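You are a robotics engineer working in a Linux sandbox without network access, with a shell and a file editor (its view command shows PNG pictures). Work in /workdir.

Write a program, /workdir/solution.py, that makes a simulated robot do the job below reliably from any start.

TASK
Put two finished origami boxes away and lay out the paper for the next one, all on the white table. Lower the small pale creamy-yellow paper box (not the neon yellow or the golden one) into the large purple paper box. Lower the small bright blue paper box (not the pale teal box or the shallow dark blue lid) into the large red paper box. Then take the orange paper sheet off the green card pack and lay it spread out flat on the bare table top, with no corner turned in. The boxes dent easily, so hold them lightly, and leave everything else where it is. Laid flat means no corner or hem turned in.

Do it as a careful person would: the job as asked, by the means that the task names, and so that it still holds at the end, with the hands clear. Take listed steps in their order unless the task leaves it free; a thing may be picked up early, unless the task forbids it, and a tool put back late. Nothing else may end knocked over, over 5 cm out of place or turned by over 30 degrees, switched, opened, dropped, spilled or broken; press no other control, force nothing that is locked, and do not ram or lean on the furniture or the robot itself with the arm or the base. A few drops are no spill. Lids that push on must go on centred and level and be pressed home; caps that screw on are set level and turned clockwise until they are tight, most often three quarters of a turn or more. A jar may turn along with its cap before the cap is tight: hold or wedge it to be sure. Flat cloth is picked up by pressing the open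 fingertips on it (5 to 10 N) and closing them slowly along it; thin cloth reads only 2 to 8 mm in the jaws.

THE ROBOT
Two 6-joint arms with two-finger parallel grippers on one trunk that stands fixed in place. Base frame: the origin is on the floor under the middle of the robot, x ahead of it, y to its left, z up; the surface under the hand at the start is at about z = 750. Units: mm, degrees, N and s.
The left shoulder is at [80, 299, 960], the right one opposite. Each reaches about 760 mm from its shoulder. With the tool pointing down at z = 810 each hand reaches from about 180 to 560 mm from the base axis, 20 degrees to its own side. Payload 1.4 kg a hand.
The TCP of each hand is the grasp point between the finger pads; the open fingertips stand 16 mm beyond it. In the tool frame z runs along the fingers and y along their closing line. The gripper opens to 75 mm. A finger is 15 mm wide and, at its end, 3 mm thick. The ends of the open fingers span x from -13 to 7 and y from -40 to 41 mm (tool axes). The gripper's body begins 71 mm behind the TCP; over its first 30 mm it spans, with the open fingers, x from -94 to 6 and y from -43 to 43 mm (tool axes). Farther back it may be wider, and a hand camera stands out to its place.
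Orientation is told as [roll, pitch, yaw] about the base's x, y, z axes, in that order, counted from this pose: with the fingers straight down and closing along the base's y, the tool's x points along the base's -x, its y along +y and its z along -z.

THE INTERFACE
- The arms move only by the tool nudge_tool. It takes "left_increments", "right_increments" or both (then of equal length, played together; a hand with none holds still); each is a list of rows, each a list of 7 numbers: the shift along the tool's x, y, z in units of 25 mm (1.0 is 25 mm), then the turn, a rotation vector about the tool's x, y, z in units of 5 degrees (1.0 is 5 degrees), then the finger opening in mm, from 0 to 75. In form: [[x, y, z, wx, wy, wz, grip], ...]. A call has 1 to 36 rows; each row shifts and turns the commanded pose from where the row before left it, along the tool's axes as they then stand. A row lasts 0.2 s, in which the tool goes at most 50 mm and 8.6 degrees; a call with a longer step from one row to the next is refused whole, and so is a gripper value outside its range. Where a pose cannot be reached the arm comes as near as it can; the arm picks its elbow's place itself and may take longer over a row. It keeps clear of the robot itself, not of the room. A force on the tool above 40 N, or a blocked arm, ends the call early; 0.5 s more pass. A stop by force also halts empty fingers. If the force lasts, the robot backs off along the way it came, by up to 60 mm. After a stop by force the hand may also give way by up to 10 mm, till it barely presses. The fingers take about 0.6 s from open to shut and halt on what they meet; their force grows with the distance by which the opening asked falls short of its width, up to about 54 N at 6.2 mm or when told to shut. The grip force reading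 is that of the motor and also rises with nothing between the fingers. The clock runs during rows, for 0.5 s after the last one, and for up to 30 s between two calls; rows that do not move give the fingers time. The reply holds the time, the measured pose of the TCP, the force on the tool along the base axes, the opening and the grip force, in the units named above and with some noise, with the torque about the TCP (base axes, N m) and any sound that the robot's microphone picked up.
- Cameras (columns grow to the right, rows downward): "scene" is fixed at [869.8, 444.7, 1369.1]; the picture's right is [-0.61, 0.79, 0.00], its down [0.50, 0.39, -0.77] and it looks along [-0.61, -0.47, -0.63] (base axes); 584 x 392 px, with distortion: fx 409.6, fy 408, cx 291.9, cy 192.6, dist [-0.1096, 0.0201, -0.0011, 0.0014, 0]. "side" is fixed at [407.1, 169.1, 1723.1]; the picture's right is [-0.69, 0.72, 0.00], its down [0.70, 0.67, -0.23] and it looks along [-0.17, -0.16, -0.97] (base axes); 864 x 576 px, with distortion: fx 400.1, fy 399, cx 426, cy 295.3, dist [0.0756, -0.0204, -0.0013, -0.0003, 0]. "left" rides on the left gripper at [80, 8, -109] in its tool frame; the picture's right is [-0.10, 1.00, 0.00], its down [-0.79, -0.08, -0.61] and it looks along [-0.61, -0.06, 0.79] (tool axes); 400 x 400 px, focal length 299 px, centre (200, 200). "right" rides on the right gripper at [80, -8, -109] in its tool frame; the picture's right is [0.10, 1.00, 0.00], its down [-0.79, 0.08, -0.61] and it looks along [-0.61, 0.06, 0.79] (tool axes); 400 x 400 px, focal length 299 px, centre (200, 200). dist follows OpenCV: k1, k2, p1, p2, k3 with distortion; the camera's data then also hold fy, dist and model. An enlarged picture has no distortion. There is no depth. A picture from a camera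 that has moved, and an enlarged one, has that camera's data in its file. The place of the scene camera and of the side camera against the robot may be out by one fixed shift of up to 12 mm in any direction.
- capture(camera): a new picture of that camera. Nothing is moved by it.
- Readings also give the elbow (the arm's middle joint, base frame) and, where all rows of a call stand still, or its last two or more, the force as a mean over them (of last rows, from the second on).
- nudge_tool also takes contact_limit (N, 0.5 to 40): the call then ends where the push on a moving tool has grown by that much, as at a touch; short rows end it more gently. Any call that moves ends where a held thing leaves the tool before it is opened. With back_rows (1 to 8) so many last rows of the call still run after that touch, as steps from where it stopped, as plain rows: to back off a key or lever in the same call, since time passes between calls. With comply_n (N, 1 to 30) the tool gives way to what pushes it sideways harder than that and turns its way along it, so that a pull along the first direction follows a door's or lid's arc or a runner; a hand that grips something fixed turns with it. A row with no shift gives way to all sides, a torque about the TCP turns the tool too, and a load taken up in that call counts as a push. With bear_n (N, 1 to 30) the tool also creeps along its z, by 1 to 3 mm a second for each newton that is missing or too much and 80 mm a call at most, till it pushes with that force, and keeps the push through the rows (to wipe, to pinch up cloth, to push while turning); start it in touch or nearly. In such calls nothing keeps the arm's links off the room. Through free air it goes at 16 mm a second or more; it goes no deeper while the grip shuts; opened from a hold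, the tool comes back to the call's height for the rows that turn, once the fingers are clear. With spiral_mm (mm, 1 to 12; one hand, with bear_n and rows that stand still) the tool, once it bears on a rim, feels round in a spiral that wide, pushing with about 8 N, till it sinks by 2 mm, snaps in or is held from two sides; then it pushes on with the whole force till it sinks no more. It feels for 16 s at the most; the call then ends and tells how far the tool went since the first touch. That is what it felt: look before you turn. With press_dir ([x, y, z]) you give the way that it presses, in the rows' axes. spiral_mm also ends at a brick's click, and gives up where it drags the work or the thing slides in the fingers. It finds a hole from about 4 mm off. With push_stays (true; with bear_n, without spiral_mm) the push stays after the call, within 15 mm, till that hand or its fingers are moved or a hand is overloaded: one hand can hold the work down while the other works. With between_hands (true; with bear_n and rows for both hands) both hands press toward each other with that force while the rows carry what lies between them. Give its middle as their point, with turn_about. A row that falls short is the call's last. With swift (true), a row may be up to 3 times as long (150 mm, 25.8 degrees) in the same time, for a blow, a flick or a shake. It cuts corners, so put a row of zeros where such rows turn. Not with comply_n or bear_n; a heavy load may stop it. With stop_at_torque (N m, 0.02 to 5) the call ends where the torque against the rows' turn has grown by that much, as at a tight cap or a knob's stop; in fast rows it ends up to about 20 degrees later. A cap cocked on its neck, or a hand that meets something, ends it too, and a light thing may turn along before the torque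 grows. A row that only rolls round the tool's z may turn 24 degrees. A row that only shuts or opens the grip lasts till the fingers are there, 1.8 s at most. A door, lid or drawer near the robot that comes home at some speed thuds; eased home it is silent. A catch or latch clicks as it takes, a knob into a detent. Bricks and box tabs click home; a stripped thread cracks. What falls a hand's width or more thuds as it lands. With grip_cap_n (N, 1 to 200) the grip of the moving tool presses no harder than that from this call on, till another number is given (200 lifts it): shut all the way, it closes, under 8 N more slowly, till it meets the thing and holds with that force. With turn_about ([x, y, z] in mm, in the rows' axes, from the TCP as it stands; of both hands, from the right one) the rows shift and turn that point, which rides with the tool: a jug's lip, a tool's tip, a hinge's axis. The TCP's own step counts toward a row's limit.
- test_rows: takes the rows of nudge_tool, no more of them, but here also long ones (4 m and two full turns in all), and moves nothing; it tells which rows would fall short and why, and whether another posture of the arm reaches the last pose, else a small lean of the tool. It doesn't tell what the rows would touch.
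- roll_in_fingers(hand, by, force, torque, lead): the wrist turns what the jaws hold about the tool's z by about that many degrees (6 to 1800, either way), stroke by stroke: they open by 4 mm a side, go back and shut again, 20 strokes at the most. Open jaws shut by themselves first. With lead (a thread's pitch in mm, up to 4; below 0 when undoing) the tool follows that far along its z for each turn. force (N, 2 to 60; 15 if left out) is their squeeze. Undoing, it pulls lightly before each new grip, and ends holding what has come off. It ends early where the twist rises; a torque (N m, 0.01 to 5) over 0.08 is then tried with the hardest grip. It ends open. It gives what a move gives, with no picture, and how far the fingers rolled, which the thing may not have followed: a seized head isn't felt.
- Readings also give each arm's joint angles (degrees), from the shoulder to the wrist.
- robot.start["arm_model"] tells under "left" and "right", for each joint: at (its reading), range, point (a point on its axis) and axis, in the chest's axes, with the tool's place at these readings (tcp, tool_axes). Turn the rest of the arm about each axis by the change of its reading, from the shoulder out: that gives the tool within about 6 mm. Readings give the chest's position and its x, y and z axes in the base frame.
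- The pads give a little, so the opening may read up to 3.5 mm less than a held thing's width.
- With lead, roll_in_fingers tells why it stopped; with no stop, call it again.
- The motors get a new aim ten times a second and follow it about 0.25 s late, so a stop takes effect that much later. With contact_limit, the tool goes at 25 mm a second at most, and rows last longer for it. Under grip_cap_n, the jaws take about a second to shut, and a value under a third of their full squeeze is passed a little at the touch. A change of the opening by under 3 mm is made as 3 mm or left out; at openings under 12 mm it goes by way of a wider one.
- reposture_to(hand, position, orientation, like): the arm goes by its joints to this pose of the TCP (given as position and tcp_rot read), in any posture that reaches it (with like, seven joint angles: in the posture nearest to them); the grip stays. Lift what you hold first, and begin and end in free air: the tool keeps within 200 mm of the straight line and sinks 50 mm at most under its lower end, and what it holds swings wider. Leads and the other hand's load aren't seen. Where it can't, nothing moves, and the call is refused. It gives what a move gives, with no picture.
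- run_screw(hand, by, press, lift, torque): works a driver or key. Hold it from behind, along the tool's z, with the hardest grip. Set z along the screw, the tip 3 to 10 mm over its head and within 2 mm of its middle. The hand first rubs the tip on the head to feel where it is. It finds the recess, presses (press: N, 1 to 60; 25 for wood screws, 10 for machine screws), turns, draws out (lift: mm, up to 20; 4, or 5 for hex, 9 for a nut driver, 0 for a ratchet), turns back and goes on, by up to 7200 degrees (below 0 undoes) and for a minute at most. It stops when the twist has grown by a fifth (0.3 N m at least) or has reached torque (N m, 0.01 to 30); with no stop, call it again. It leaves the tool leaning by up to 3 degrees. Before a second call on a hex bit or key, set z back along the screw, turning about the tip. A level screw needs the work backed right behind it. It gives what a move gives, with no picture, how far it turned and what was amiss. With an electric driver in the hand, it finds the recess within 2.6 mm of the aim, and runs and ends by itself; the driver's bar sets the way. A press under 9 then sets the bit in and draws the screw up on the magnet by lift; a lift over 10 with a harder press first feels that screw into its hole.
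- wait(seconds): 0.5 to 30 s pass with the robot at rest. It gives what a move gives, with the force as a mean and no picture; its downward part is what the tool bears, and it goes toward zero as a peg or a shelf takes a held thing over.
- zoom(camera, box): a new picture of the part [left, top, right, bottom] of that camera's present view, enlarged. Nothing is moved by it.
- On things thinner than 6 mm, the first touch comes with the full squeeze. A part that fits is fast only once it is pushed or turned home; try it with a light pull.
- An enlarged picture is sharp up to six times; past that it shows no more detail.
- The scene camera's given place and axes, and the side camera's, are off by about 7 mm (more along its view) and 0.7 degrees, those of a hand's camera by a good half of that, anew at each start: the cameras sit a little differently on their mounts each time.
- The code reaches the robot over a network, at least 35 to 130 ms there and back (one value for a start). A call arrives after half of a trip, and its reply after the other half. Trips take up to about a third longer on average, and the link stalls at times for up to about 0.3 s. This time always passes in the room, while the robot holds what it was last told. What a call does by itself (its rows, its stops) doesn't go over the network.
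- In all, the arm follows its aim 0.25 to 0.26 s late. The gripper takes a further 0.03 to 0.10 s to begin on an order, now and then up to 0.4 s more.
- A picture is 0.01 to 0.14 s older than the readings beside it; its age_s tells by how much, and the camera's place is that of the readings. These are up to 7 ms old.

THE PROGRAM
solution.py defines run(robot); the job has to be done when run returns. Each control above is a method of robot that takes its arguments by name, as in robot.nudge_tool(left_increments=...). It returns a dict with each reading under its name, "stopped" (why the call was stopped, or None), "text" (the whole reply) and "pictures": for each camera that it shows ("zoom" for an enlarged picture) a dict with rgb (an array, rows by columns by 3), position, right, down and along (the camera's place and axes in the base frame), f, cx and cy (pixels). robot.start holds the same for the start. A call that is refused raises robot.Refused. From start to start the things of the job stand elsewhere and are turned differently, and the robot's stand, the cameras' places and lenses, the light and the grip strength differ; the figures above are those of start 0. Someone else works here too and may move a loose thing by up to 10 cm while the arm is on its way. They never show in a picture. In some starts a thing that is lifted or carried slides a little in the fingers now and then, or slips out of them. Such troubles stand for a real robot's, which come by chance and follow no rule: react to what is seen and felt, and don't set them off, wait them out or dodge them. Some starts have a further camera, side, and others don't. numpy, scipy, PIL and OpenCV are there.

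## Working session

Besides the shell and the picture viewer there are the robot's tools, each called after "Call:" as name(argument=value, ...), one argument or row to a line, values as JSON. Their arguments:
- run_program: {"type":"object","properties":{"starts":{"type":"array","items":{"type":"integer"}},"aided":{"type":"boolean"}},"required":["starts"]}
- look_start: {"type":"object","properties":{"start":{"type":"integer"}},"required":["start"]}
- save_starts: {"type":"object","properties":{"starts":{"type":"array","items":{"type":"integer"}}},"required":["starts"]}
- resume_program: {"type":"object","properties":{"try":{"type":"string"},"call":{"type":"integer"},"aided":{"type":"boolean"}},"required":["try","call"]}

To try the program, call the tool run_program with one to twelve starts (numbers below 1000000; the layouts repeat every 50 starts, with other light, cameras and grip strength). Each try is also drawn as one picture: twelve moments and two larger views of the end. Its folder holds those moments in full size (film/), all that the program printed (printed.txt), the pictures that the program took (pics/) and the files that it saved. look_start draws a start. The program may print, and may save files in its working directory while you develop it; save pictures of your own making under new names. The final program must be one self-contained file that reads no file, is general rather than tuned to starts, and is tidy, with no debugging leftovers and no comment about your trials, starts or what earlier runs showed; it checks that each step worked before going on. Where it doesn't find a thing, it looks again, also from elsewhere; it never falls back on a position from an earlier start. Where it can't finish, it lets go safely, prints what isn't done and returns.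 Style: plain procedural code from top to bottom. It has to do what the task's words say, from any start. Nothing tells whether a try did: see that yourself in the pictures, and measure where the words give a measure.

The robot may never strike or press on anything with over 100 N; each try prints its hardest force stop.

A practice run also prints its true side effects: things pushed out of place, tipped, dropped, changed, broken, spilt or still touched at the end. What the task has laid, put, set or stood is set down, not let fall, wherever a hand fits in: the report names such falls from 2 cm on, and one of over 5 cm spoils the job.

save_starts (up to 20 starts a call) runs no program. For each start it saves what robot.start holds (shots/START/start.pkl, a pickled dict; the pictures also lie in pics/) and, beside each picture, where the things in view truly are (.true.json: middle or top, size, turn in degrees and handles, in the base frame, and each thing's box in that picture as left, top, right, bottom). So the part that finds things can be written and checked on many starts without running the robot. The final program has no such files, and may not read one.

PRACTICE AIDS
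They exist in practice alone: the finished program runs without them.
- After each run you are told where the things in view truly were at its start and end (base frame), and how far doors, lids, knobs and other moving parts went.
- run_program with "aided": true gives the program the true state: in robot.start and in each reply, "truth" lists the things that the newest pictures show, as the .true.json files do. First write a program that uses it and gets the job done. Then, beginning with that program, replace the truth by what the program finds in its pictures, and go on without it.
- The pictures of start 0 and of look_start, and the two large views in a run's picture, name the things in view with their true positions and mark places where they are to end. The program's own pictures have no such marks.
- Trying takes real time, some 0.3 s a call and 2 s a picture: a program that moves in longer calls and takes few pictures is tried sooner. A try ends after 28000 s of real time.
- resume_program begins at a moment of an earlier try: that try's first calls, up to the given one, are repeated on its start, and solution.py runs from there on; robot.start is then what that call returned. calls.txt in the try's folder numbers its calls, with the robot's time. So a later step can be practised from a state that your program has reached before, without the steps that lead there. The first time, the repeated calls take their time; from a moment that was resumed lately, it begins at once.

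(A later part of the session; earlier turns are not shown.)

Call:
run_program(
  starts=[7031,7032,7033,7034,7037,7038,7039,7040,7041,7043,7027,7019],
)

```text
start 7031: the program ran to its end; ended at 233 s after 158 calls; force stops 0; side effects: none; picture: runs/063_start7031/film.png
truly, at the start (base frame, mm): pale yellow paper box middle [552.0, 231.0, 788.0], turned -65.0 degrees; purple large paper box middle [322.0, 409.0, 768.0], turned -85.0 degrees; blue paper box middle [516.0, 233.0, 763.0], turned -64.0 degrees; red large paper box middle [370.0, 175.0, 768.0], turned -57.0 degrees; orange paper sheet middle [310.0, -80.0, 763.0], its own corners [[230.0, -10.0, 763.0], [240.0, -160.0, 763.0], [390.0, -150.0, 763.0], [380.0, 0.0, 763.0]], 100% lying open; white craft table top [440.0, 0.0, 750.0], turned -90.0 degrees; sealed card pack middle [310.0, -80.0, 756.0], turned -90.0 degrees; pale green paper sheet middle [520.0, 0.0, 751.0], its own corners [[448.0, 78.0, 752.0], [442.0, -72.0, 754.0], [591.0, -78.0, 750.0], [598.0, 72.0, 750.0]], 100% lying open; coat button middle [480.0, 360.0, 752.0], turned -61.0 degrees; coat button middle [455.0, 420.0, 752.0], turned -24.0 degrees; coat button middle [520.0, 410.0, 752.0], turned -77.0 degrees; coat button middle [440.0, 500.0, 752.0], turned -19.0 degrees; coat button middle [560.0, 360.0, 752.0], turned -3.0 degrees; coat button middle [490.0, 470.0, 752.0], turned -40.0 degrees; neon yellow paper box middle [596.0, 212.0, 763.0], turned -62.0 degrees; coat button middle [550.0, 465.0, 752.0], turned -56.0 degrees
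truly, at the end (base frame, mm): pale yellow paper box middle [319.0, 404.0, 764.0], turned 7.0 degrees; purple large paper box middle [326.0, 408.0, 768.0], turned -82.0 degrees; blue paper box middle [367.0, 181.0, 764.0], turned 34.0 degrees; red large paper box middle [371.0, 176.0, 768.0], turned -57.0 degrees; orange paper sheet middle [339.0, -305.0, 750.0], its own corners [[259.0, -235.0, 750.0], [269.0, -385.0, 750.0], [419.0, -375.0, 750.0], [409.0, -225.0, 750.0]], 100% lying open; white craft table top [440.0, 0.0, 750.0], turned -90.0 degrees; coat button middle [440.0, 500.0, 752.0], turned -19.0 degrees; coat button middle [455.0, 420.0, 752.0], turned -24.0 degrees; coat button middle [490.0, 470.0, 752.0], turned -40.0 degrees; coat button middle [480.0, 360.0, 752.0], turned -61.0 degrees; eraser middle [480.0, 560.0, 756.0], turned -70.0 degrees; coat button middle [520.0, 410.0, 752.0], turned -77.0 degrees; bone folder middle [530.0, -305.0, 753.0], turned -6.0 degrees; coat button middle [550.0, 465.0, 752.0], turned -56.0 degrees; coat button middle [560.0, 360.0, 752.0], turned -3.0 degrees; sponge middle [510.0, 660.0, 766.0]

start 7032: the program ran to its end; ended at 326 s after 209 calls; force stops 0; side effects: none; picture: runs/063_start7032/film.png
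truly, at the start (base frame, mm): pale yellow paper box middle [602.0, 281.0, 788.0], turned -65.0 degrees; purple large paper box middle [343.0, 435.0, 768.0], turned -83.0 degrees; blue paper box middle [566.0, 283.0, 763.0], turned -64.0 degrees; red large paper box middle [433.0, 179.0, 768.0], turned 83.0 degrees; orange paper sheet middle [360.0, -30.0, 763.0], its own corners [[280.0, 40.0, 763.0], [290.0, -110.0, 763.0], [440.0, -100.0, 763.0], [430.0, 50.0, 763.0]], 100% lying open; white craft table top [490.0, 50.0, 750.0], turned -90.0 degrees; sealed card pack middle [360.0, -30.0, 756.0], turned -90.0 degrees; coat button middle [505.0, 470.0, 752.0], turned -24.0 degrees; pale green paper sheet middle [570.0, 50.0, 751.0], its own corners [[498.0, 128.0, 752.0], [492.0, -22.0, 754.0], [641.0, -28.0, 750.0], [648.0, 122.0, 750.0]], 100% lying open; coat button middle [530.0, 410.0, 752.0], turned -61.0 degrees; coat button middle [490.0, 550.0, 752.0], turned -19.0 degrees; coat button middle [540.0, 520.0, 752.0], turned -40.0 degrees; coat button middle [570.0, 460.0, 752.0], turned -77.0 degrees
truly, at the end (base frame, mm): pale yellow paper box middle [346.0, 433.0, 764.0], turned -82.0 degrees; purple large paper box middle [343.0, 435.0, 768.0], turned -83.0 degrees; blue paper box middle [430.0, 182.0, 764.0], turned -93.0 degrees; red large paper box middle [426.0, 181.0, 768.0], turned 85.0 degrees; orange paper sheet middle [325.0, -287.0, 750.0], its own corners [[243.0, -219.0, 750.0], [256.0, -369.0, 750.0], [406.0, -355.0, 750.0], [393.0, -206.0, 750.0]], 100% lying open; white craft table top [490.0, 50.0, 750.0], turned -90.0 degrees; coat button middle [505.0, 470.0, 752.0], turned -24.0 degrees; coat button middle [490.0, 550.0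, 752.0], turned -19.0 degrees; coat button middle [530.0, 410.0, 752.0], turned -61.0 degrees; coat button middle [540.0, 520.0, 752.0], turned -40.0 degrees; coat button middle [570.0, 460.0, 752.0], turned -77.0 degrees; eraser middle [530.0, 610.0, 756.0], turned -70.0 degrees

start 7033: the program ran to its end; ended at 270 s after 171 calls; force stops 0; side effects: none; picture: runs/063_start7033/film.png
truly, at the start (base frame, mm): pale yellow paper box middle [552.0, 231.0, 788.0], turned -65.0 degrees; purple large paper box middle [289.0, 423.0, 768.0], turned -49.0 degrees; blue paper box middle [516.0, 233.0, 763.0], turned -64.0 degrees; red large paper box middle [333.0, 249.0, 768.0], turned 21.0 degrees; orange paper sheet middle [310.0, -80.0, 763.0], its own corners [[230.0, -10.0, 763.0], [240.0, -160.0, 763.0], [390.0, -150.0, 763.0], [380.0, 0.0, 763.0]], 100% lying open; white craft table top [440.0, 0.0, 750.0], turned -90.0 degrees; sealed card pack middle [310.0, -80.0, 756.0], turned -90.0 degrees; pale green paper sheet middle [520.0, 0.0, 751.0], its own corners [[448.0, 78.0, 752.0], [442.0, -72.0, 754.0], [591.0, -78.0, 750.0], [598.0, 72.0, 750.0]], 100% lying open; coat button middle [455.0, 420.0, 752.0], turned -24.0 degrees; coat button middle [480.0, 360.0, 752.0], turned -61.0 degrees; coat button middle [440.0, 500.0, 752.0], turned -19.0 degrees; coat button middle [490.0, 470.0, 752.0], turned -40.0 degrees; coat button middle [520.0, 410.0, 752.0], turned -77.0 degrees; neon yellow paper box middle [596.0, 212.0, 763.0], turned -62.0 degrees; coat button middle [560.0, 360.0, 752.0], turned -3.0 degrees; pale teal paper box middle [661.0, 62.0, 788.0], turned -48.0 degrees
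truly, at the end (base frame, mm): pale yellow paper box middle [288.0, 422.0, 764.0], turned -49.0 degrees; purple large paper box middle [290.0, 421.0, 768.0], turned -47.0 degrees; blue paper box middle [332.0, 253.0, 764.0], turned 23.0 degrees; red large paper box middle [333.0, 249.0, 768.0], turned 21.0 degrees; orange paper sheet middle [338.0, -314.0, 750.0], its own corners [[259.0, -243.0, 750.0], [267.0, -393.0, 750.0], [417.0, -384.0, 750.0], [408.0, -234.0, 750.0]], 100% lying open; white craft table top [440.0, 0.0, 750.0], turned -90.0 degrees; coat button middle [440.0, 500.0, 752.0], turned -19.0 degrees; coat button middle [455.0, 420.0, 752.0], turned -24.0 degrees; coat button middle [480.0, 360.0, 752.0], turned -61.0 degrees; coat button middle [490.0, 470.0, 752.0], turned -40.0 degrees; eraser middle [480.0, 560.0, 756.0], turned -70.0 degrees; coat button middle [520.0, 410.0, 752.0], turned -77.0 degrees; coat button middle [550.0, 465.0, 752.0], turned -56.0 degrees; bone folder middle [530.0, -305.0, 753.0], turned -6.0 degrees; coat button middle [560.0, 360.0, 752.0], turned -3.0 degrees; purple paper sheet middle [520.0, -630.0, 750.0], its own corners [[453.0, -548.0, 750.0], [437.0, -697.0, 750.0], [587.0, -713.0, 750.0], [602.0, -563.0, 750.0]], 100% lying open

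start 7034: the program ran to its end; ended at 250 s after 164 calls; force stops 0; side effects: none; picture: runs/063_start7034/film.png
truly, at the start (base frame, mm): pale yellow paper box middle [602.0, 281.0, 788.0], turned -65.0 degrees; purple large paper box middle [355.0, 491.0, 768.0], turned -123.0 degrees; blue paper box middle [566.0, 283.0, 763.0], turned -64.0 degrees; red large paper box middle [425.0, 177.0, 768.0], turned -58.0 degrees; orange paper sheet middle [360.0, -30.0, 763.0], its own corners [[280.0, 40.0, 763.0], [290.0, -110.0, 763.0], [440.0, -100.0, 763.0], [430.0, 50.0, 763.0]], 100% lying open; white craft table top [490.0, 50.0, 750.0], turned -90.0 degrees; sealed card pack middle [360.0, -30.0, 756.0], turned -90.0 degrees; pale green paper sheet middle [570.0, 50.0, 751.0], its own corners [[498.0, 128.0, 752.0], [492.0, -22.0, 754.0], [641.0, -28.0, 750.0], [648.0, 122.0, 750.0]], 100% lying open; coat button middle [530.0, 410.0, 752.0], turned -61.0 degrees; coat button middle [505.0, 470.0, 752.0], turned -24.0 degrees; coat button middle [490.0, 550.0, 752.0], turned -19.0 degrees; coat button middle [570.0, 460.0, 752.0], turned -77.0 degrees
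truly, at the end (base frame, mm): pale yellow paper box middle [357.0, 489.0, 764.0], turned -30.0 degrees; purple large paper box middle [360.0, 486.0, 768.0], turned -118.0 degrees; blue paper box middle [419.0, 184.0, 764.0], turned 32.0 degrees; red large paper box middle [425.0, 177.0, 768.0], turned -57.0 degrees; orange paper sheet middle [320.0, -257.0, 750.0], its own corners [[235.0, -194.0, 750.0], [257.0, -342.0, 750.0], [405.0, -320.0, 750.0], [383.0, -172.0, 750.0]], 100% lying open; white craft table top [490.0, 50.0, 750.0], turned -90.0 degrees; coat button middle [505.0, 470.0, 752.0], turned -24.0 degrees; coat button middle [490.0, 550.0, 752.0], turned -19.0 degrees; coat button middle [530.0, 410.0, 752.0], turned -61.0 degrees; coat button middle [540.0, 520.0, 752.0], turned -40.0 degrees; eraser middle [530.0, 610.0, 756.0], turned -70.0 degrees; coat button middle [570.0, 460.0, 752.0], turned -77.0 degrees

start 7037: the program ran to its end; ended at 220 s after 153 calls; force stops 0; side effects: none; picture: runs/063_start7037/film.png
truly, at the start (base frame, mm): pale yellow paper box middle [602.0, 181.0, 788.0], turned -65.0 degrees; purple large paper box middle [253.0, 166.0, 768.0], turned 168.0 degrees; blue paper box middle [566.0, 183.0, 763.0], turned -64.0 degrees; red large paper box middle [419.0, 187.0, 768.0], turned 47.0 degrees; orange paper sheet middle [360.0, -130.0, 763.0], its own corners [[280.0, -60.0, 763.0], [290.0, -210.0, 763.0], [440.0, -200.0, 763.0], [430.0, -50.0, 763.0]], 100% lying open; white craft table top [490.0, -50.0, 750.0], turned -90.0 degrees; sealed card pack middle [360.0, -130.0, 756.0], turned -90.0 degrees; coat button middle [530.0, 310.0, 752.0], turned -61.0 degrees; coat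 button middle [505.0, 370.0, 752.0], turned -24.0 degrees; coat button middle [490.0, 450.0, 752.0], turned -19.0 degrees; coat button middle [570.0, 360.0, 752.0], turned -77.0 degrees; coat button middle [540.0, 420.0, 752.0], turned -40.0 degrees; coat button middle [610.0, 310.0, 752.0], turned -3.0 degrees; pale green paper sheet middle [570.0, -50.0, 751.0], its own corners [[498.0, 28.0, 752.0], [492.0, -122.0, 754.0], [641.0, -128.0, 750.0], [648.0, 22.0, 750.0]], 100% lying open; coat button middle [600.0, 415.0, 752.0], turned -56.0 degrees; neon yellow paper box middle [646.0, 162.0, 763.0], turned -62.0 degrees
truly, at the end (base frame, mm): pale yellow paper box middle [251.0, 170.0, 764.0], turned 168.0 degrees; purple large paper box middle [255.0, 166.0, 768.0], turned 166.0 degrees; blue paper box middle [412.0, 192.0, 764.0], turned 47.0 degrees; red large paper box middle [419.0, 187.0, 768.0], turned 48.0 degrees; orange paper sheet middle [399.0, -336.0, 750.0], its own corners [[318.0, -268.0, 750.0], [330.0, -417.0, 750.0], [480.0, -405.0, 750.0], [467.0, -255.0, 750.0]], 100% lying open; white craft table top [490.0, -50.0, 750.0], turned -90.0 degrees; coat button middle [490.0, 450.0, 752.0], turned -19.0 degrees; coat button middle [505.0, 370.0, 752.0], turned -24.0 degrees; eraser middle [530.0, 510.0, 756.0], turned -70.0 degrees; coat button middle [540.0, 420.0, 752.0], turned -40.0 degrees; coat button middle [530.0, 310.0, 752.0], turned -61.0 degrees; sealed card pack middle [360.0, -130.0, 756.0], turned -90.0 degrees; coat button middle [570.0, 360.0, 752.0], turned -77.0 degrees

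start 7038: the program ran to its end; ended at 248 s after 172 calls; force stops 0; side effects: none; picture: runs/063_start7038/film.png
truly, at the start (base frame, mm): pale yellow paper box middle [602.0, 231.0, 788.0], turned -65.0 degrees; purple large paper box middle [467.0, 247.0, 768.0], turned -170.0 degrees; blue paper box middle [566.0, 233.0, 763.0], turned -64.0 degrees; red large paper box middle [364.0, 137.0, 768.0], turned -26.0 degrees; orange paper sheet middle [360.0, -80.0, 763.0], its own corners [[280.0, -10.0, 763.0], [290.0, -160.0, 763.0], [440.0, -150.0, 763.0], [430.0, 0.0, 763.0]], 100% lying open; white craft table top [490.0, 0.0, 750.0], turned -90.0 degrees; sealed card pack middle [360.0, -80.0, 756.0], turned -90.0 degrees; coat button middle [530.0, 360.0, 752.0], turned -61.0 degrees; coat button middle [505.0, 420.0, 752.0], turned -24.0 degrees; coat button middle [490.0, 500.0, 752.0], turned -19.0 degrees; coat button middle [570.0, 410.0, 752.0], turned -77.0 degrees; coat button middle [540.0, 470.0, 752.0], turned -40.0 degrees; coat button middle [610.0, 360.0, 752.0], turned -3.0 degrees; pale green paper sheet middle [570.0, 0.0, 751.0], its own corners [[498.0, 78.0, 752.0], [492.0, -72.0, 754.0], [641.0, -78.0, 750.0], [648.0, 72.0, 750.0]], 100% lying open; coat button middle [600.0, 465.0, 752.0], turned -56.0 degrees; eraser middle [530.0, 560.0, 756.0], turned -70.0 degrees
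truly, at the end (base frame, mm): pale yellow paper box middle [468.0, 247.0, 764.0], turned -80.0 degrees; purple large paper box middle [466.0, 249.0, 768.0], turned -171.0 degrees; blue paper box middle [367.0, 140.0, 764.0], turned -23.0 degrees; red large paper box middle [364.0, 137.0, 768.0], turned -26.0 degrees; orange paper sheet middle [323.0, -306.0, 750.0], its own corners [[238.0, -244.0, 750.0], [261.0, -392.0, 750.0], [409.0, -368.0, 750.0], [386.0, -220.0, 750.0]], 100% lying open; white craft table top [490.0, 0.0, 750.0], turned -90.0 degrees; coat button middle [490.0, 500.0, 752.0], turned -19.0 degrees; coat button middle [505.0, 420.0, 752.0], turned -24.0 degrees; coat button middle [540.0, 470.0, 752.0], turned -40.0 degrees; coat button middle [530.0, 360.0, 752.0], turned -61.0 degrees; eraser middle [530.0, 560.0, 756.0], turned -70.0 degrees; coat button middle [570.0, 410.0, 752.0], turned -77.0 degrees

start 7039: the program ran to its end; ended at 234 s after 170 calls; force stops 0; side effects: none; picture: runs/063_start7039/film.png
truly, at the start (base frame, mm): pale yellow paper box middle [652.0, 281.0, 788.0], turned -65.0 degrees; purple large paper box middle [437.0, 286.0, 768.0], turned -94.0 degrees; blue paper box middle [616.0, 283.0, 763.0], turned -64.0 degrees; red large paper box middle [325.0, 172.0, 768.0], turned -179.0 degrees; orange paper sheet middle [410.0, -30.0, 763.0], its own corners [[330.0, 40.0, 763.0], [340.0, -110.0, 763.0], [490.0, -100.0, 763.0], [480.0, 50.0, 763.0]], 100% lying open; white craft table top [540.0, 50.0, 750.0], turned -90.0 degrees; sealed card pack middle [410.0, -30.0, 756.0], turned -90.0 degrees; coat button middle [580.0, 410.0, 752.0], turned -61.0 degrees; coat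 button middle [555.0, 470.0, 752.0], turned -24.0 degrees; pale green paper sheet middle [620.0, 50.0, 751.0], its own corners [[548.0, 128.0, 752.0], [542.0, -22.0, 754.0], [691.0, -28.0, 750.0], [698.0, 122.0, 750.0]], 100% lying open; coat button middle [540.0, 550.0, 752.0], turned -19.0 degrees; coat button middle [620.0, 460.0, 752.0], turned -77.0 degrees
truly, at the end (base frame, mm): pale yellow paper box middle [435.0, 288.0, 764.0], turned -94.0 degrees; purple large paper box middle [435.0, 291.0, 768.0], turned -98.0 degrees; blue paper box middle [322.0, 176.0, 764.0], turned -175.0 degrees; red large paper box middle [326.0, 172.0, 768.0], turned -180.0 degrees; orange paper sheet middle [376.0, -261.0, 750.0], its own corners [[291.0, -197.0, 750.0], [311.0, -346.0, 750.0], [460.0, -326.0, 750.0], [440.0, -177.0, 750.0]], 100% lying open; white craft table top [540.0, 50.0, 750.0], turned -90.0 degrees; coat button middle [555.0, 470.0, 752.0], turned -24.0 degrees; coat button middle [540.0, 550.0, 752.0], turned -19.0 degrees

start 7040: the program ran to its end; ended at 291 s after 248 calls; force stops 0; side effects: none; picture: runs/063_start7040/film.png
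truly, at the start (base frame, mm): pale yellow paper box middle [652.0, 231.0, 788.0], turned -65.0 degrees; purple large paper box middle [514.0, 277.0, 768.0], turned -78.0 degrees; blue paper box middle [616.0, 233.0, 763.0], turned -64.0 degrees; red large paper box middle [444.0, 171.0, 768.0], turned 167.0 degrees; orange paper sheet middle [410.0, -80.0, 763.0], its own corners [[330.0, -10.0, 763.0], [340.0, -160.0, 763.0], [490.0, -150.0, 763.0], [480.0, 0.0, 763.0]], 100% lying open; white craft table top [540.0, 0.0, 750.0], turned -90.0 degrees; sealed card pack middle [410.0, -80.0, 756.0], turned -90.0 degrees; coat button middle [555.0, 420.0, 752.0], turned -24.0 degrees; coat button middle [580.0, 360.0, 752.0], turned -61.0 degrees; coat button middle [540.0, 500.0, 752.0], turned -19.0 degrees; coat button middle [590.0, 470.0, 752.0], turned -40.0 degrees; coat button middle [620.0, 410.0, 752.0], turned -77.0 degrees; coat button middle [660.0, 360.0, 752.0], turned -3.0 degrees; pale green paper sheet middle [620.0, 0.0, 751.0], its own corners [[548.0, 78.0, 752.0], [542.0, -72.0, 754.0], [691.0, -78.0, 750.0], [698.0, 72.0, 750.0]], 100% lying open; eraser middle [580.0, 560.0, 756.0], turned -70.0 degrees; coat button middle [650.0, 465.0, 752.0], turned -56.0 degrees
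truly, at the end (base frame, mm): pale yellow paper box middle [517.0, 278.0, 764.0], turned -78.0 degrees; purple large paper box middle [513.0, 279.0, 768.0], turned -79.0 degrees; blue paper box middle [444.0, 171.0, 764.0], turned -99.0 degrees; red large paper box middle [444.0, 171.0, 768.0], turned 167.0 degrees; orange paper sheet middle [578.0, -181.0, 750.0], its own corners [[497.0, -112.0, 750.0], [508.0, -261.0, 750.0], [658.0, -250.0, 750.0], [647.0, -101.0, 750.0]], 100% lying open; white craft table top [540.0, 0.0, 750.0], turned -90.0 degrees; coat button middle [540.0, 500.0, 752.0], turned -19.0 degrees; coat button middle [555.0, 420.0, 752.0], turned -24.0 degrees; coat button middle [580.0, 360.0, 752.0], turned -61.0 degrees; coat button middle [590.0, 470.0, 752.0], turned -40.0 degrees
Not done: the orange sheet does not lie flat on the bare table.

start 7041: the program ran to its end; ended at 241 s after 168 calls; force stops 0; side effects: none; picture: runs/063_start7041/film.png
truly, at the start (base frame, mm): pale yellow paper box middle [652.0, 231.0, 788.0], turned -65.0 degrees; purple large paper box middle [340.0, 175.0, 768.0], turned -69.0 degrees; blue paper box middle [616.0, 233.0, 763.0], turned -64.0 degrees; red large paper box middle [478.0, 207.0, 768.0], turned 167.0 degrees; orange paper sheet middle [410.0, -80.0, 763.0], its own corners [[330.0, -10.0, 763.0], [340.0, -160.0, 763.0], [490.0, -150.0, 763.0], [480.0, 0.0, 763.0]], 100% lying open; white craft table top [540.0, 0.0, 750.0], turned -90.0 degrees; sealed card pack middle [410.0, -80.0, 756.0], turned -90.0 degrees; coat button middle [580.0, 360.0, 752.0], turned -61.0 degrees; coat button middle [555.0, 420.0, 752.0], turned -24.0 degrees; coat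 button middle [620.0, 410.0, 752.0], turned -77.0 degrees; coat button middle [540.0, 500.0, 752.0], turned -19.0 degrees; pale green paper sheet middle [620.0, 0.0, 751.0], its own corners [[548.0, 78.0, 752.0], [542.0, -72.0, 754.0], [691.0, -78.0, 750.0], [698.0, 72.0, 750.0]], 100% lying open; coat button middle [660.0, 360.0, 752.0], turned -3.0 degrees; coat button middle [590.0, 470.0, 752.0], turned -40.0 degrees; neon yellow paper box middle [695.0, 212.0, 763.0], turned -62.0 degrees
truly, at the end (base frame, mm): pale yellow paper box middle [335.0, 174.0, 764.0], turned -157.0 degrees; purple large paper box middle [340.0, 175.0, 768.0], turned -69.0 degrees; blue paper box middle [475.0, 206.0, 764.0], turned -98.0 degrees; red large paper box middle [478.0, 207.0, 768.0], turned 167.0 degrees; orange paper sheet middle [370.0, -301.0, 750.0], its own corners [[283.0, -241.0, 750.0], [311.0, -388.0, 750.0], [458.0, -360.0, 750.0], [430.0, -213.0, 750.0]], 100% lying open; white craft table top [540.0, 0.0, 750.0], turned -90.0 degrees; coat button middle [540.0, 500.0, 752.0], turned -19.0 degrees; coat button middle [555.0, 420.0, 752.0], turned -24.0 degrees

start 7043: the program ran to its end; ended at 240 s after 164 calls; force stops 0; side effects: none; picture: runs/063_start7043/film.png
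truly, at the start (base frame, mm): pale yellow paper box middle [602.0, 231.0, 788.0], turned -65.0 degrees; purple large paper box middle [469.0, 349.0, 768.0], turned 176.0 degrees; blue paper box middle [566.0, 233.0, 763.0], turned -64.0 degrees; red large paper box middle [441.0, 95.0, 768.0], turned 10.0 degrees; orange paper sheet middle [360.0, -80.0, 763.0], its own corners [[280.0, -10.0, 763.0], [290.0, -160.0, 763.0], [440.0, -150.0, 763.0], [430.0, 0.0, 763.0]], 100% lying open; white craft table top [490.0, 0.0, 750.0], turned -90.0 degrees; sealed card pack middle [360.0, -80.0, 756.0], turned -90.0 degrees; coat button middle [530.0, 360.0, 752.0], turned -61.0 degrees; coat button middle [505.0, 420.0, 752.0], turned -24.0 degrees; coat button middle [570.0, 410.0, 752.0], turned -77.0 degrees; coat button middle [490.0, 500.0, 752.0], turned -19.0 degrees; coat button middle [540.0, 470.0, 752.0], turned -40.0 degrees; coat button middle [610.0, 360.0, 752.0], turned -3.0 degrees; pale green paper sheet middle [570.0, 0.0, 751.0], its own corners [[498.0, 78.0, 752.0], [492.0, -72.0, 754.0], [641.0, -78.0, 750.0], [648.0, 72.0, 750.0]], 100% lying open; neon yellow paper box middle [645.0, 212.0, 763.0], turned -62.0 degrees; coat button middle [600.0, 465.0, 752.0], turned -56.0 degrees
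truly, at the end (base frame, mm): pale yellow paper box middle [469.0, 348.0, 764.0], turned -93.0 degrees; purple large paper box middle [469.0, 350.0, 768.0], turned 176.0 degrees; blue paper box middle [438.0, 102.0, 764.0], turned 10.0 degrees; red large paper box middle [441.0, 94.0, 768.0], turned 11.0 degrees; orange paper sheet middle [327.0, -309.0, 750.0], its own corners [[248.0, -238.0, 750.0], [257.0, -388.0, 750.0], [407.0, -379.0, 750.0], [398.0, -229.0, 750.0]], 100% lying open; white craft table top [490.0, 0.0, 750.0], turned -90.0 degrees; coat button middle [490.0, 500.0, 752.0], turned -19.0 degrees; coat button middle [505.0, 420.0, 752.0], turned -24.0 degrees; coat button middle [540.0, 470.0, 752.0], turned -40.0 degrees; coat button middle [530.0, 360.0, 752.0], turned -61.0 degrees; eraser middle [530.0, 560.0, 756.0], turned -70.0 degrees; coat button middle [570.0, 410.0, 752.0], turned -77.0 degrees

start 7027: the program ran to its end; ended at 272 s after 197 calls; force stops 0; side effects: none; picture: runs/063_start7027/film.png
truly, at the start (base frame, mm): pale yellow paper box middle [602.0, 231.0, 788.0], turned -65.0 degrees; purple large paper box middle [317.0, 256.0, 768.0], turned 109.0 degrees; blue paper box middle [566.0, 233.0, 763.0], turned -64.0 degrees; red large paper box middle [355.0, 107.0, 768.0], turned -31.0 degrees; orange paper sheet middle [360.0, -80.0, 763.0], its own corners [[280.0, -10.0, 763.0], [290.0, -160.0, 763.0], [440.0, -150.0, 763.0], [430.0, 0.0, 763.0]], 100% lying open; white craft table top [490.0, 0.0, 750.0], turned -90.0 degrees; sealed card pack middle [360.0, -80.0, 756.0], turned -90.0 degrees; coat button middle [530.0, 360.0, 752.0], turned -61.0 degrees; coat button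 middle [505.0, 420.0, 752.0], turned -24.0 degrees; pale green paper sheet middle [570.0, 0.0, 751.0], its own corners [[498.0, 78.0, 752.0], [492.0, -72.0, 754.0], [641.0, -78.0, 750.0], [648.0, 72.0, 750.0]], 100% lying open; coat button middle [570.0, 410.0, 752.0], turned -77.0 degrees; coat button middle [610.0, 360.0, 752.0], turned -3.0 degrees; coat button middle [490.0, 500.0, 752.0], turned -19.0 degrees; coat button middle [540.0, 470.0, 752.0], turned -40.0 degrees; neon yellow paper box middle [646.0, 212.0, 763.0], turned -62.0 degrees; coat button middle [600.0, 465.0, 752.0], turned -56.0 degrees
truly, at the end (base frame, mm): pale yellow paper box middle [312.0, 255.0, 764.0], turned -159.0 degrees; purple large paper box middle [317.0, 256.0, 768.0], turned 109.0 degrees; blue paper box middle [352.0, 111.0, 764.0], turned -118.0 degrees; red large paper box middle [349.0, 112.0, 768.0], turned -30.0 degrees; orange paper sheet middle [323.0, -316.0, 750.0], its own corners [[240.0, -250.0, 750.0], [256.0, -399.0, 750.0], [405.0, -383.0, 750.0], [389.0, -234.0, 750.0]], 100% lying open; white craft table top [490.0, 0.0, 750.0], turned -90.0 degrees; coat button middle [490.0, 500.0, 752.0], turned -19.0 degrees; coat button middle [505.0, 420.0, 752.0], turned -24.0 degrees; coat button middle [530.0, 360.0, 752.0], turned -61.0 degrees; coat button middle [540.0, 470.0, 752.0], turned -40.0 degrees; eraser middle [530.0, 560.0, 756.0], turned -70.0 degrees; coat button middle [570.0, 410.0, 752.0], turned -77.0 degrees

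start 7019: the program ran to its end; ended at 337 s after 222 calls; force stops 0; side effects: none; picture: runs/063_start7019/film.png
truly, at the start (base frame, mm): pale yellow paper box middle [589.0, -332.0, 788.0], turned -110.0 degrees; purple large paper box middle [626.0, 15.0, 768.0], turned 21.0 degrees; blue paper box middle [565.0, -306.0, 763.0], turned -109.0 degrees; red large paper box middle [452.0, -32.0, 768.0], turned -177.0 degrees; orange paper sheet middle [198.0, -382.0, 763.0], its own corners [[191.0, -276.0, 763.0], [92.0, -389.0, 763.0], [205.0, -488.0, 763.0], [304.0, -374.0, 763.0]], 100% lying open; white craft table top [346.0, -417.0, 750.0], turned -135.0 degrees; sealed card pack middle [198.0, -382.0, 756.0], turned -135.0 degrees; pale green paper sheet middle [403.0, -473.0, 751.0], its own corners [[407.0, -367.0, 752.0], [297.0, -469.0, 754.0], [398.0, -579.0, 750.0], [509.0, -478.0, 750.0]], 100% lying open; neon yellow paper box middle [606.0, -377.0, 763.0], turned -107.0 degrees; pale teal paper box middle [546.0, -529.0, 788.0], turned -93.0 degrees; hot pink paper box middle [571.0, -487.0, 763.0], turned -152.0 degrees; green paper box middle [514.0, -559.0, 763.0], turned -166.0 degrees; coat button middle [629.0, -191.0, 752.0], turned -106.0 degrees; golden yellow paper box middle [440.0, -627.0, 763.0], turned -180.0 degrees
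truly, at the end (base frame, mm): pale yellow paper box middle [622.0, 23.0, 764.0], turned -65.0 degrees; purple large paper box middle [618.0, 18.0, 768.0], turned 25.0 degrees; blue paper box middle [449.0, -40.0, 764.0], turned -90.0 degrees; red large paper box middle [445.0, -34.0, 768.0], turned -179.0 degrees; orange paper sheet middle [424.0, -213.0, 750.0], its own corners [[339.0, -150.0, 750.0], [361.0, -298.0, 750.0], [509.0, -277.0, 750.0], [488.0, -128.0, 750.0]], 100% lying open; white craft table top [346.0, -417.0, 750.0], turned -135.0 degrees; sealed card pack middle [198.0, -382.0, 756.0], turned -135.0 degrees; pale green paper sheet middle [403.0, -473.0, 751.0], its own corners [[407.0, -367.0, 752.0], [297.0, -469.0, 754.0], [398.0, -579.0, 750.0], [509.0, -478.0, 750.0]], 100% lying open; bone folder middle [194.0, -697.0, 753.0], turned -51.0 degrees; golden yellow paper box middle [440.0, -627.0, 763.0], turned -180.0 degrees; pale teal paper box middle [546.0, -529.0, 788.0], turned -93.0 degrees; green paper box middle [514.0, -559.0, 763.0], turned -166.0 degrees; hot pink paper box middle [571.0, -487.0, 763.0], turned -152.0 degrees
```

View /workdir/runs/063_start7040/film.png

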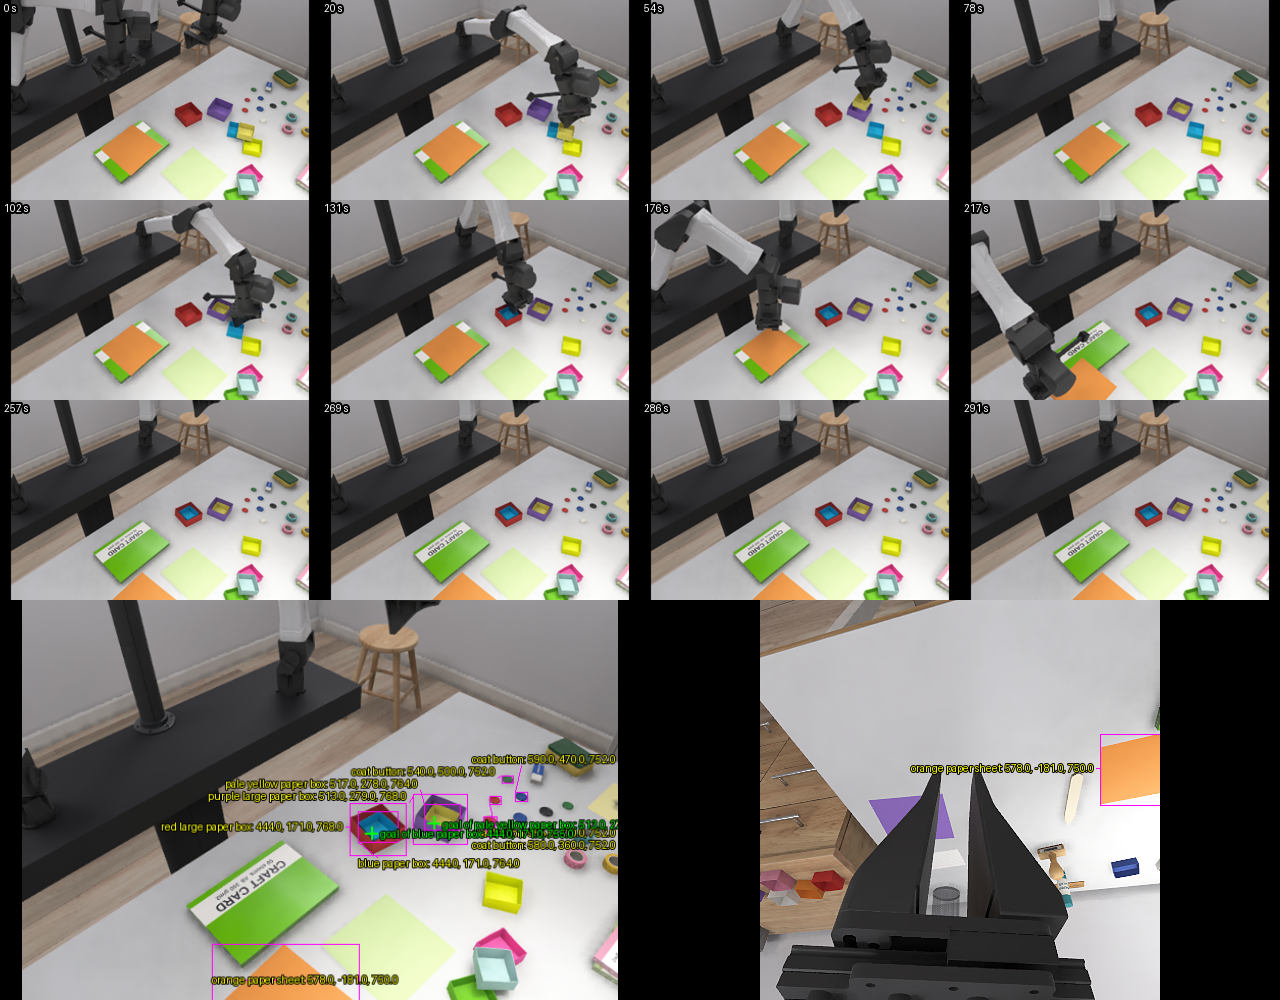

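```bash
cd /workdir; cat src/g_sheet.py src/z_run.py; cat runs/063_start7040/printed.txt; ls runs/063_start7040/pics | grep png | tr '\n' ' '
```

```text
# ---------------------------------------------------------------- the sheet

def find_pack(picture, near):
    """The card pack at or near a point, or None.

    Little of it may show and its label is as white as the table, so nearness counts too.
    """
    signs = evidence(picture, "pack", ["sheet"])
    votes = np.maximum(signs, -0.3)
    best = (-np.inf, None, None)
    for heading in range(0, 180, 4):
        points = lattice(np.array([near[0], near[1], TABLE + 7]), heading, 4, 60)
        shares = cv2.blur(sample(votes, project(picture, points)), (37, 53))
        scores = (shares - np.linalg.norm(points - points[60, 60], axis=2) / 1000)[27:-27, 27:-27]
        cell = np.unravel_index(scores.argmax(), scores.shape)
        if scores[cell] > best[0]:
            best = (scores[cell], points[27:, 27:][cell] - UP * 7, turn("z", heading))
    pack = refine(picture, signs, "pack", *best[1:], (8, 8, 0.1, 0.1, 0.1, 3))
    return pack if pack["match"] > 0.4 and pack["seen"] > 0.06 else None


def drape(pack, points):
    """The height of the sheet at points on or beside the pack."""
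    return TABLE + SIZE["pack"][2] * np.clip(1 - gap_to(pack, points) / 70, 0, 1)


def sight_sheet(picture, near, pack):
    """The sheet and the pack as one picture shows them, or Nones."""
    sheet = locate(picture, "sheet", TABLE + 7, near, 220)
    if merit(sheet) < 0.7:
        return None, None
    pack = find_pack(picture, (pack or sheet)["at"]) or pack
    if pack is None:
        return None, None
    heights = drape(pack, corners("sheet", sheet["at"], sheet["axes"]))
    at = ground(picture, project(picture, sheet["at"]), heights.mean())
    slant = (0.5 if picture["fixed"] else 3) + np.ptp(heights) / 4
    signs = evidence(picture, "sheet")
    return refine(picture, signs, "sheet", at, sheet["axes"], (9, 9, 0.1, slant, slant, 5)), pack


def register(picture, seen, sheet):
    """The picture with its camera shifted, so that it shows the sheet where another does."""
    swing = sheet["axes"] @ facing(seen["axes"], heading_of(sheet["axes"])).T
    return dict(picture, axes=swing @ picture["axes"],
                position=sheet["at"] + swing @ (picture["position"] - seen["at"]))


def fringe(picture, points):
    """Which points the sheet, or the blur round it, hides in a picture."""
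    mask = grow(coloured(picture, "sheet"), 4).astype(np.float32)
    return sample(mask, project(picture, points)) > 0.5


def surroundings(pictures, sheet, pack):
    """Maps on a grid round the sheet, in its own axes, for planning its way.

    room: the gap to anything but bare table that it would have with its middle there;
    toll: the cost of passing there; to_pack: the distance from the pack, below 0 on it.
    """
    points = lattice(sheet["at"] * [1, 1, 0] + UP * TABLE, heading_of(sheet["axes"]), CELL, 100)
    bare, taken = table_map(pictures, points)
    to_sheet, to_pack = gap_to(sheet, points), gap_to(pack, points)
    covered = to_sheet < 5
    for picture in pictures:
        covered |= (to_sheet < 35) & fringe(picture, points)
    taken &= ~covered
    free = ~without_crumbs(~bare & ~covered) & (to_pack > 0)
    half = SIZE["sheet"][0] / 2
    room = ndimage.distance_transform_cdt(np.pad(free, 1))[1:-1, 1:-1] * CELL - half
    beside = ~free & (to_pack > 25)
    burden = 300.0 * (beside & taken) + 12 * beside + (to_pack < 0)
    bulky = ndimage.binary_opening(ndimage.binary_fill_holes(beside & taken), np.ones((5, 5)))
    graze = half + 14 - cv2.distanceTransform(np.uint8(~bulky), cv2.DIST_C, 3) * CELL
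    toll = (1 + ndimage.uniform_filter(burden, int(2 * half / CELL) + 4)
            + 0.04 * np.clip(graze, 0, None) ** 2)
    inner = np.s_[28:-28:2, 28:-28:2]
    return {"room": room[inner], "toll": toll[inner], "to_pack": to_pack[inner]}


def neighbours(costs):
    """The least of the costs beside each cell, and of those across its corners."""
    padded = np.pad(costs, ((0, 0), (1, 1), (1, 1)), constant_values=np.inf)
    along = np.minimum(padded[:, :-2], padded[:, 2:])
    across = np.minimum(padded[:, 1:-1, :-2], padded[:, 1:-1, 2:])
    return np.minimum(along[..., 1:-1], across), np.minimum(along[..., :-2], along[..., 2:])


def pressing_costs(bot, maps, points, slack):
    """The ways of pressing on the sheet, and what each costs with its middle at each point.

    A press near the pack's edge may crease the sheet. Slack (0 to 1) narrows all margins.
    """
    raised = maps["to_pack"] < 0
    footing = np.where(raised, 2 * ramp(maps["to_pack"], -35, -20 + 8 * slack),
                       4 * ramp(maps["to_pack"], 100, 50 - 20 * slack))
    presses, efforts = [], []
    for hand, (heading, lean) in itertools.product(HANDS, PRESS_POSES):
        axes = pointing(heading, lean)
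        reach = np.maximum(*(strain(bot["arm"][hand], points.reshape(-1, 3) + UP * lift, axes,
                                    6 - 6 * slack) for lift in (0, 45)))
        reach = reach.reshape(points.shape[:2]) + footing
        if lean:
            reach = np.where(raised, reach + 0.5, np.inf)
        for cell in PRESS_CELLS if np.isfinite(reach).any() else ():
            presses.append((hand, axes, cell))
            efforts.append(maps["toll"] + (np.abs(cell).max() / 6) ** 4
                           + ndimage.shift(reach, np.negative(cell), order=0, cval=np.inf))
    return presses, np.array(efforts, np.float32)


def costs_to_go(efforts, room):
    """Spread the cost of the way from the roomy spots: while pressing, and once let go."""
    resting = (90 * ramp(room, 45, 13)).astype(np.float32)
    pressing = np.full_like(efforts, np.inf)
    for _ in range(90):
        loose = np.minimum(resting, pressing.min(0) + 25)
        straight, diagonal = neighbours(pressing)
        cheaper = efforts + np.minimum(np.minimum(straight, diagonal + 0.41 * efforts), loose)
        if np.array_equal(cheaper, pressing):
            break
        pressing = cheaper
    return pressing, loose


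def plan_stroke(bot, maps, sheet):
    """The first stroke on the cheapest way to a roomy spot, with that way's cost; or None.

    A stroke keeps one heading and one place on the sheet, and never crosses the pack's edge.
    """
    middle = len(maps["room"]) // 2
    points = lattice(sheet["at"], heading_of(sheet["axes"]), STRIDE, middle)
    for slack in (0, 0.5, 1):
        presses, efforts = pressing_costs(bot, maps, points, slack)
        if not presses:
            return None
        pressing, loose = costs_to_go(efforts, maps["room"])
        first_steps = neighbours(pressing[:, middle - 1:middle + 2, middle - 1:middle + 2])
        opening = efforts[:, middle, middle] + np.minimum(*first_steps)[:, 1, 1] + 150 * slack
        if np.isfinite(opening.min()):
            break
    else:
        return None
    costs, (hand, axes, cell) = pressing[opening.argmin()], presses[opening.argmin()]
    route = [(middle, middle)]
    while True:
        row, column = route[-1]
        nearby = [(row + i, column + j) for i in (0, -1, 1) for j in (0, -1, 1) if i or j]
        onward = min((place for place in nearby if min(place) >= 0 and max(place) < len(costs)),
                     key=lambda place: costs[place])
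        if len(route) > 1 and loose[row, column] <= costs[onward]:
            break
        route.append(onward)
    return {"hand": hand, "axes": axes, "cost": opening.min(),
            "points": [points[row + cell[0], column + cell[1]] for row, column in route]}


def study(bot, sheet, pack):
    """Map the table round the sheet, from the more places the dearer its way seems.

    Returns the sheet, the pack, the maps and the stroke (None if there is none).
    """
    registered, maps, stroke = [], None, None
    around = [sheet["at"] + 130 * turn("z", angle)[:, 0] for angle in range(0, 360, 60)]
    places = [sheet["at"]] + sorted(around, key=lambda place: -apart(place, (0, 0)))
    views = itertools.chain(*(close_views(bot, place, 380) for place in places))
    for count, pictures in enumerate(views):
        for picture in pictures:
            seen, seen_pack = sight_sheet(picture, sheet["at"], pack)
            if seen and not registered:
                sheet, pack = seen, seen_pack
            if seen:
                registered.append(register(picture, seen, sheet))
        if registered:
            maps = surroundings(registered, sheet, pack)
            stroke = plan_stroke(bot, maps, sheet)
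            if stroke and stroke["cost"] < 140 + 25 * count:
                break
    return sheet, pack, maps, stroke


def aim_stroke(bot, maps, sheet, stroke, leeway):
    """Hover over the stroke's start and plan it anew from where the hand sees the sheet.

    The wrist has play, so the sheet's heading is kept and tells how far the hand is turned.
    None if the sheet is farther than the leeway from its mapped place: it may have been moved.
    """
    mapped, heading = sheet["at"], heading_of(sheet["axes"])
    for _ in range(4):
        hand, axes, start = stroke["hand"], stroke["axes"], stroke["points"][0]
        for back, height in ((60, 70), (30, 70), (0, 70), (0, 45), (0, 130)):
            hover = start + UP * height + turn("z", heading_of(axes)) @ [-back, 0, 0]
            widened = hover + np.outer((-20, 20), axes[:, 1])
            seen = (strain(bot["arm"][hand], widened, axes).max() < (3 if back else np.inf)
                    and go_to(bot, hand, hover, axes, OPEN) and follow(look(bot, hand), sheet))
            if seen:
                break
        else:
            return None
        twist, tip = wrap(heading - heading_of(facing(seen["axes"], heading))), tool(bot, hand)[0]
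        sheet = dict(sheet, at=tip + turn("z", twist) @ (seen["at"] - tip))
        if abs(twist) > 14 or apart(sheet["at"], mapped) > leeway:
            return None
        stroke = plan_stroke(bot, maps, sheet)
        if stroke is None or (stroke["hand"] == hand and np.allclose(stroke["axes"], axes)):
            break
    return stroke


def drag(bot, hand, axes, points):
    """Press the fingertips on the first point, draw them along the others, and lift."""
    if touch_down(bot, hand, points[0], axes):
        for point in points[:0:-5][::-1] + 2 * points[-1:]:
            tip, turned = tool(bot, hand)
            goal = np.array([*point[:2], tip[2]])
            if apart(tip, goal) > 3 and not glide(bot, hand, goal, turned, 12, **light_push(axes)):
                break
    rise(bot, hand, TABLE + 60, step=8)


def inspect(bot, sheet):
    """Look closely: is there bare table all along the sheet's edges, and does it lie flat?"""
    heading = heading_of(sheet["axes"])
    level = dict(sheet, at=sheet["at"] * [1, 1, 0] + UP * TABLE, axes=turn("z", heading))
    points = lattice(level["at"], heading, 2, 45)
    margin = np.abs(gap_to(level, points) - 6) < 1.5
    registered, flat = [], False
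    for pictures in close_views(bot, level["at"], 170):
        for picture in pictures:
            seen = follow(picture, level)
            if merit(seen) > 0.65:
                registered.append(register(picture, seen, level))
                flat |= min(seen["match"], seen["seen"]) > 0.93
        bare, taken = table_map(registered, points)
        for picture in registered:
            taken &= ~fringe(picture, points)
        if taken[margin].any():
            return False, flat
        if bare[margin].mean() > 0.9 and flat:
            break
    return bare[margin].mean() > 0.7, flat


def lay_sheet(bot):
    """Slide the sheet off the pack; True once it is seen flat with bare table all round."""
    pack, last = None, None
    for _ in range(16):
        sheet = find(bot, "sheet", overview(bot))
        if sheet is None:
            print("The orange sheet is nowhere to be seen.")
            return False
        if pack and gap_to(pack, sheet["at"]) > 40:
            clear, flat = inspect(bot, sheet)
            if clear:
                return flat
        sheet, pack, maps, stroke = study(bot, sheet, pack)
        if stroke is None:
            print("No way was found to slide the sheet to a bare spot.")
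            return False
        unmoved, last = last and apart(last["at"], sheet["at"]) < 20, sheet
        stroke = aim_stroke(bot, maps, sheet, stroke, 70 if unmoved else 33)
        if stroke:
            drag(bot, stroke["hand"], stroke["axes"], stroke["points"])
    return False


# ---------------------------------------------------------------- the job

def wake(robot):
    """Everything that the program keeps track of."""
    start = robot.start
    return {"robot": robot, "reading": start, "reading_at_start": start, "things": {},
            "arm": {hand: read_arm(start, hand) for hand in HANDS},
            "grip": {hand: float(min(start[hand + "_grip_width"], OPEN)) for hand in HANDS},
            "mount": {hand: np.zeros(3) for hand in HANDS},
            "barred": {hand: [] for hand in HANDS}, "sighted": {hand: {} for hand in HANDS},
            "lens": {camera: develop(picture) for camera, picture in start["pictures"].items()
                     if camera not in HANDS}}


def run(robot):
    bot = wake(robot)
    calibrate_hands(bot)
    for name, large in zip(SMALL, LARGE):
        if not stow(bot, name, large):
            print(f"Not done: the {name} box is not in the {large} box.")
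    if not lay_sheet(bot):
        print("Not done: the orange sheet does not lie flat on the bare table.")
    for hand in HANDS:
        park(bot, hand)
Not done: the orange sheet does not lie flat on the bare table.
000_left.png 000_right.png 000_scene.png 000_side.png 004_scene.png 005_side.png 009_left.png 011_left.png 015_left.png 017_left.png 041_left.png 045_left.png 048_left.png 054_left.png 060_left.png 074_scene.png 075_side.png 076_zoom.png 077_zoom.png 078_scene.png 079_side.png 083_left.png 085_left.png 091_left.png 095_left.png 104_left.png 108_left.png 111_left.png 117_left.png 123_left.png 136_scene.png 137_side.png 138_zoom.png 139_zoom.png 140_scene.png 141_side.png 142_zoom.png 143_zoom.png 146_left.png 150_right.png 154_right.png 172_scene.png 173_side.png 174_zoom.png 175_zoom.png 179_right.png 195_scene.png 196_side.png 197_zoom.png 198_zoom.png 199_zoom.png 200_zoom.png 201_scene.png 202_side.png 203_zoom.png 204_zoom.png 205_zoom.png 206_zoom.png 207_scene.png 208_side.png 209_zoom.png 210_zoom.png 211_zoom.png 212_zoom.png 213_scene.png 214_side.png 215_zoom.png 216_zoom.png 217_zoom.png 218_zoom.png 219_scene.png 220_side.png 221_zoom.png 222_zoom.png 223_zoom.png 224_zoom.png 225_scene.png 226_side.png 227_zoom.png 228_zoom.png 229_zoom.png 230_zoom.png 231_scene.png 232_side.png 233_zoom.png 234_zoom.png 235_zoom.png 236_zoom.png 237_scene.png 238_side.png 239_zoom.png 240_zoom.png 241_zoom.png 242_zoom.png 243_scene.png 244_side.png 245_zoom.png 246_zoom.png 247_zoom.png 248_zoom.png 249_scene.png 250_side.png 251_zoom.png 252_zoom.png 253_zoom.png 254_zoom.png 255_scene.png 256_side.png 257_zoom.png 258_zoom.png 259_zoom.png 260_zoom.png 261_scene.png 262_side.png 263_zoom.png 264_zoom.png 265_zoom.png 266_zoom.png 267_scene.png 268_side.png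 269_zoom.png 270_zoom.png 271_zoom.png 272_zoom.png 273_scene.png 274_side.png 275_zoom.png 276_zoom.png 277_zoom.png 278_zoom.png 
```

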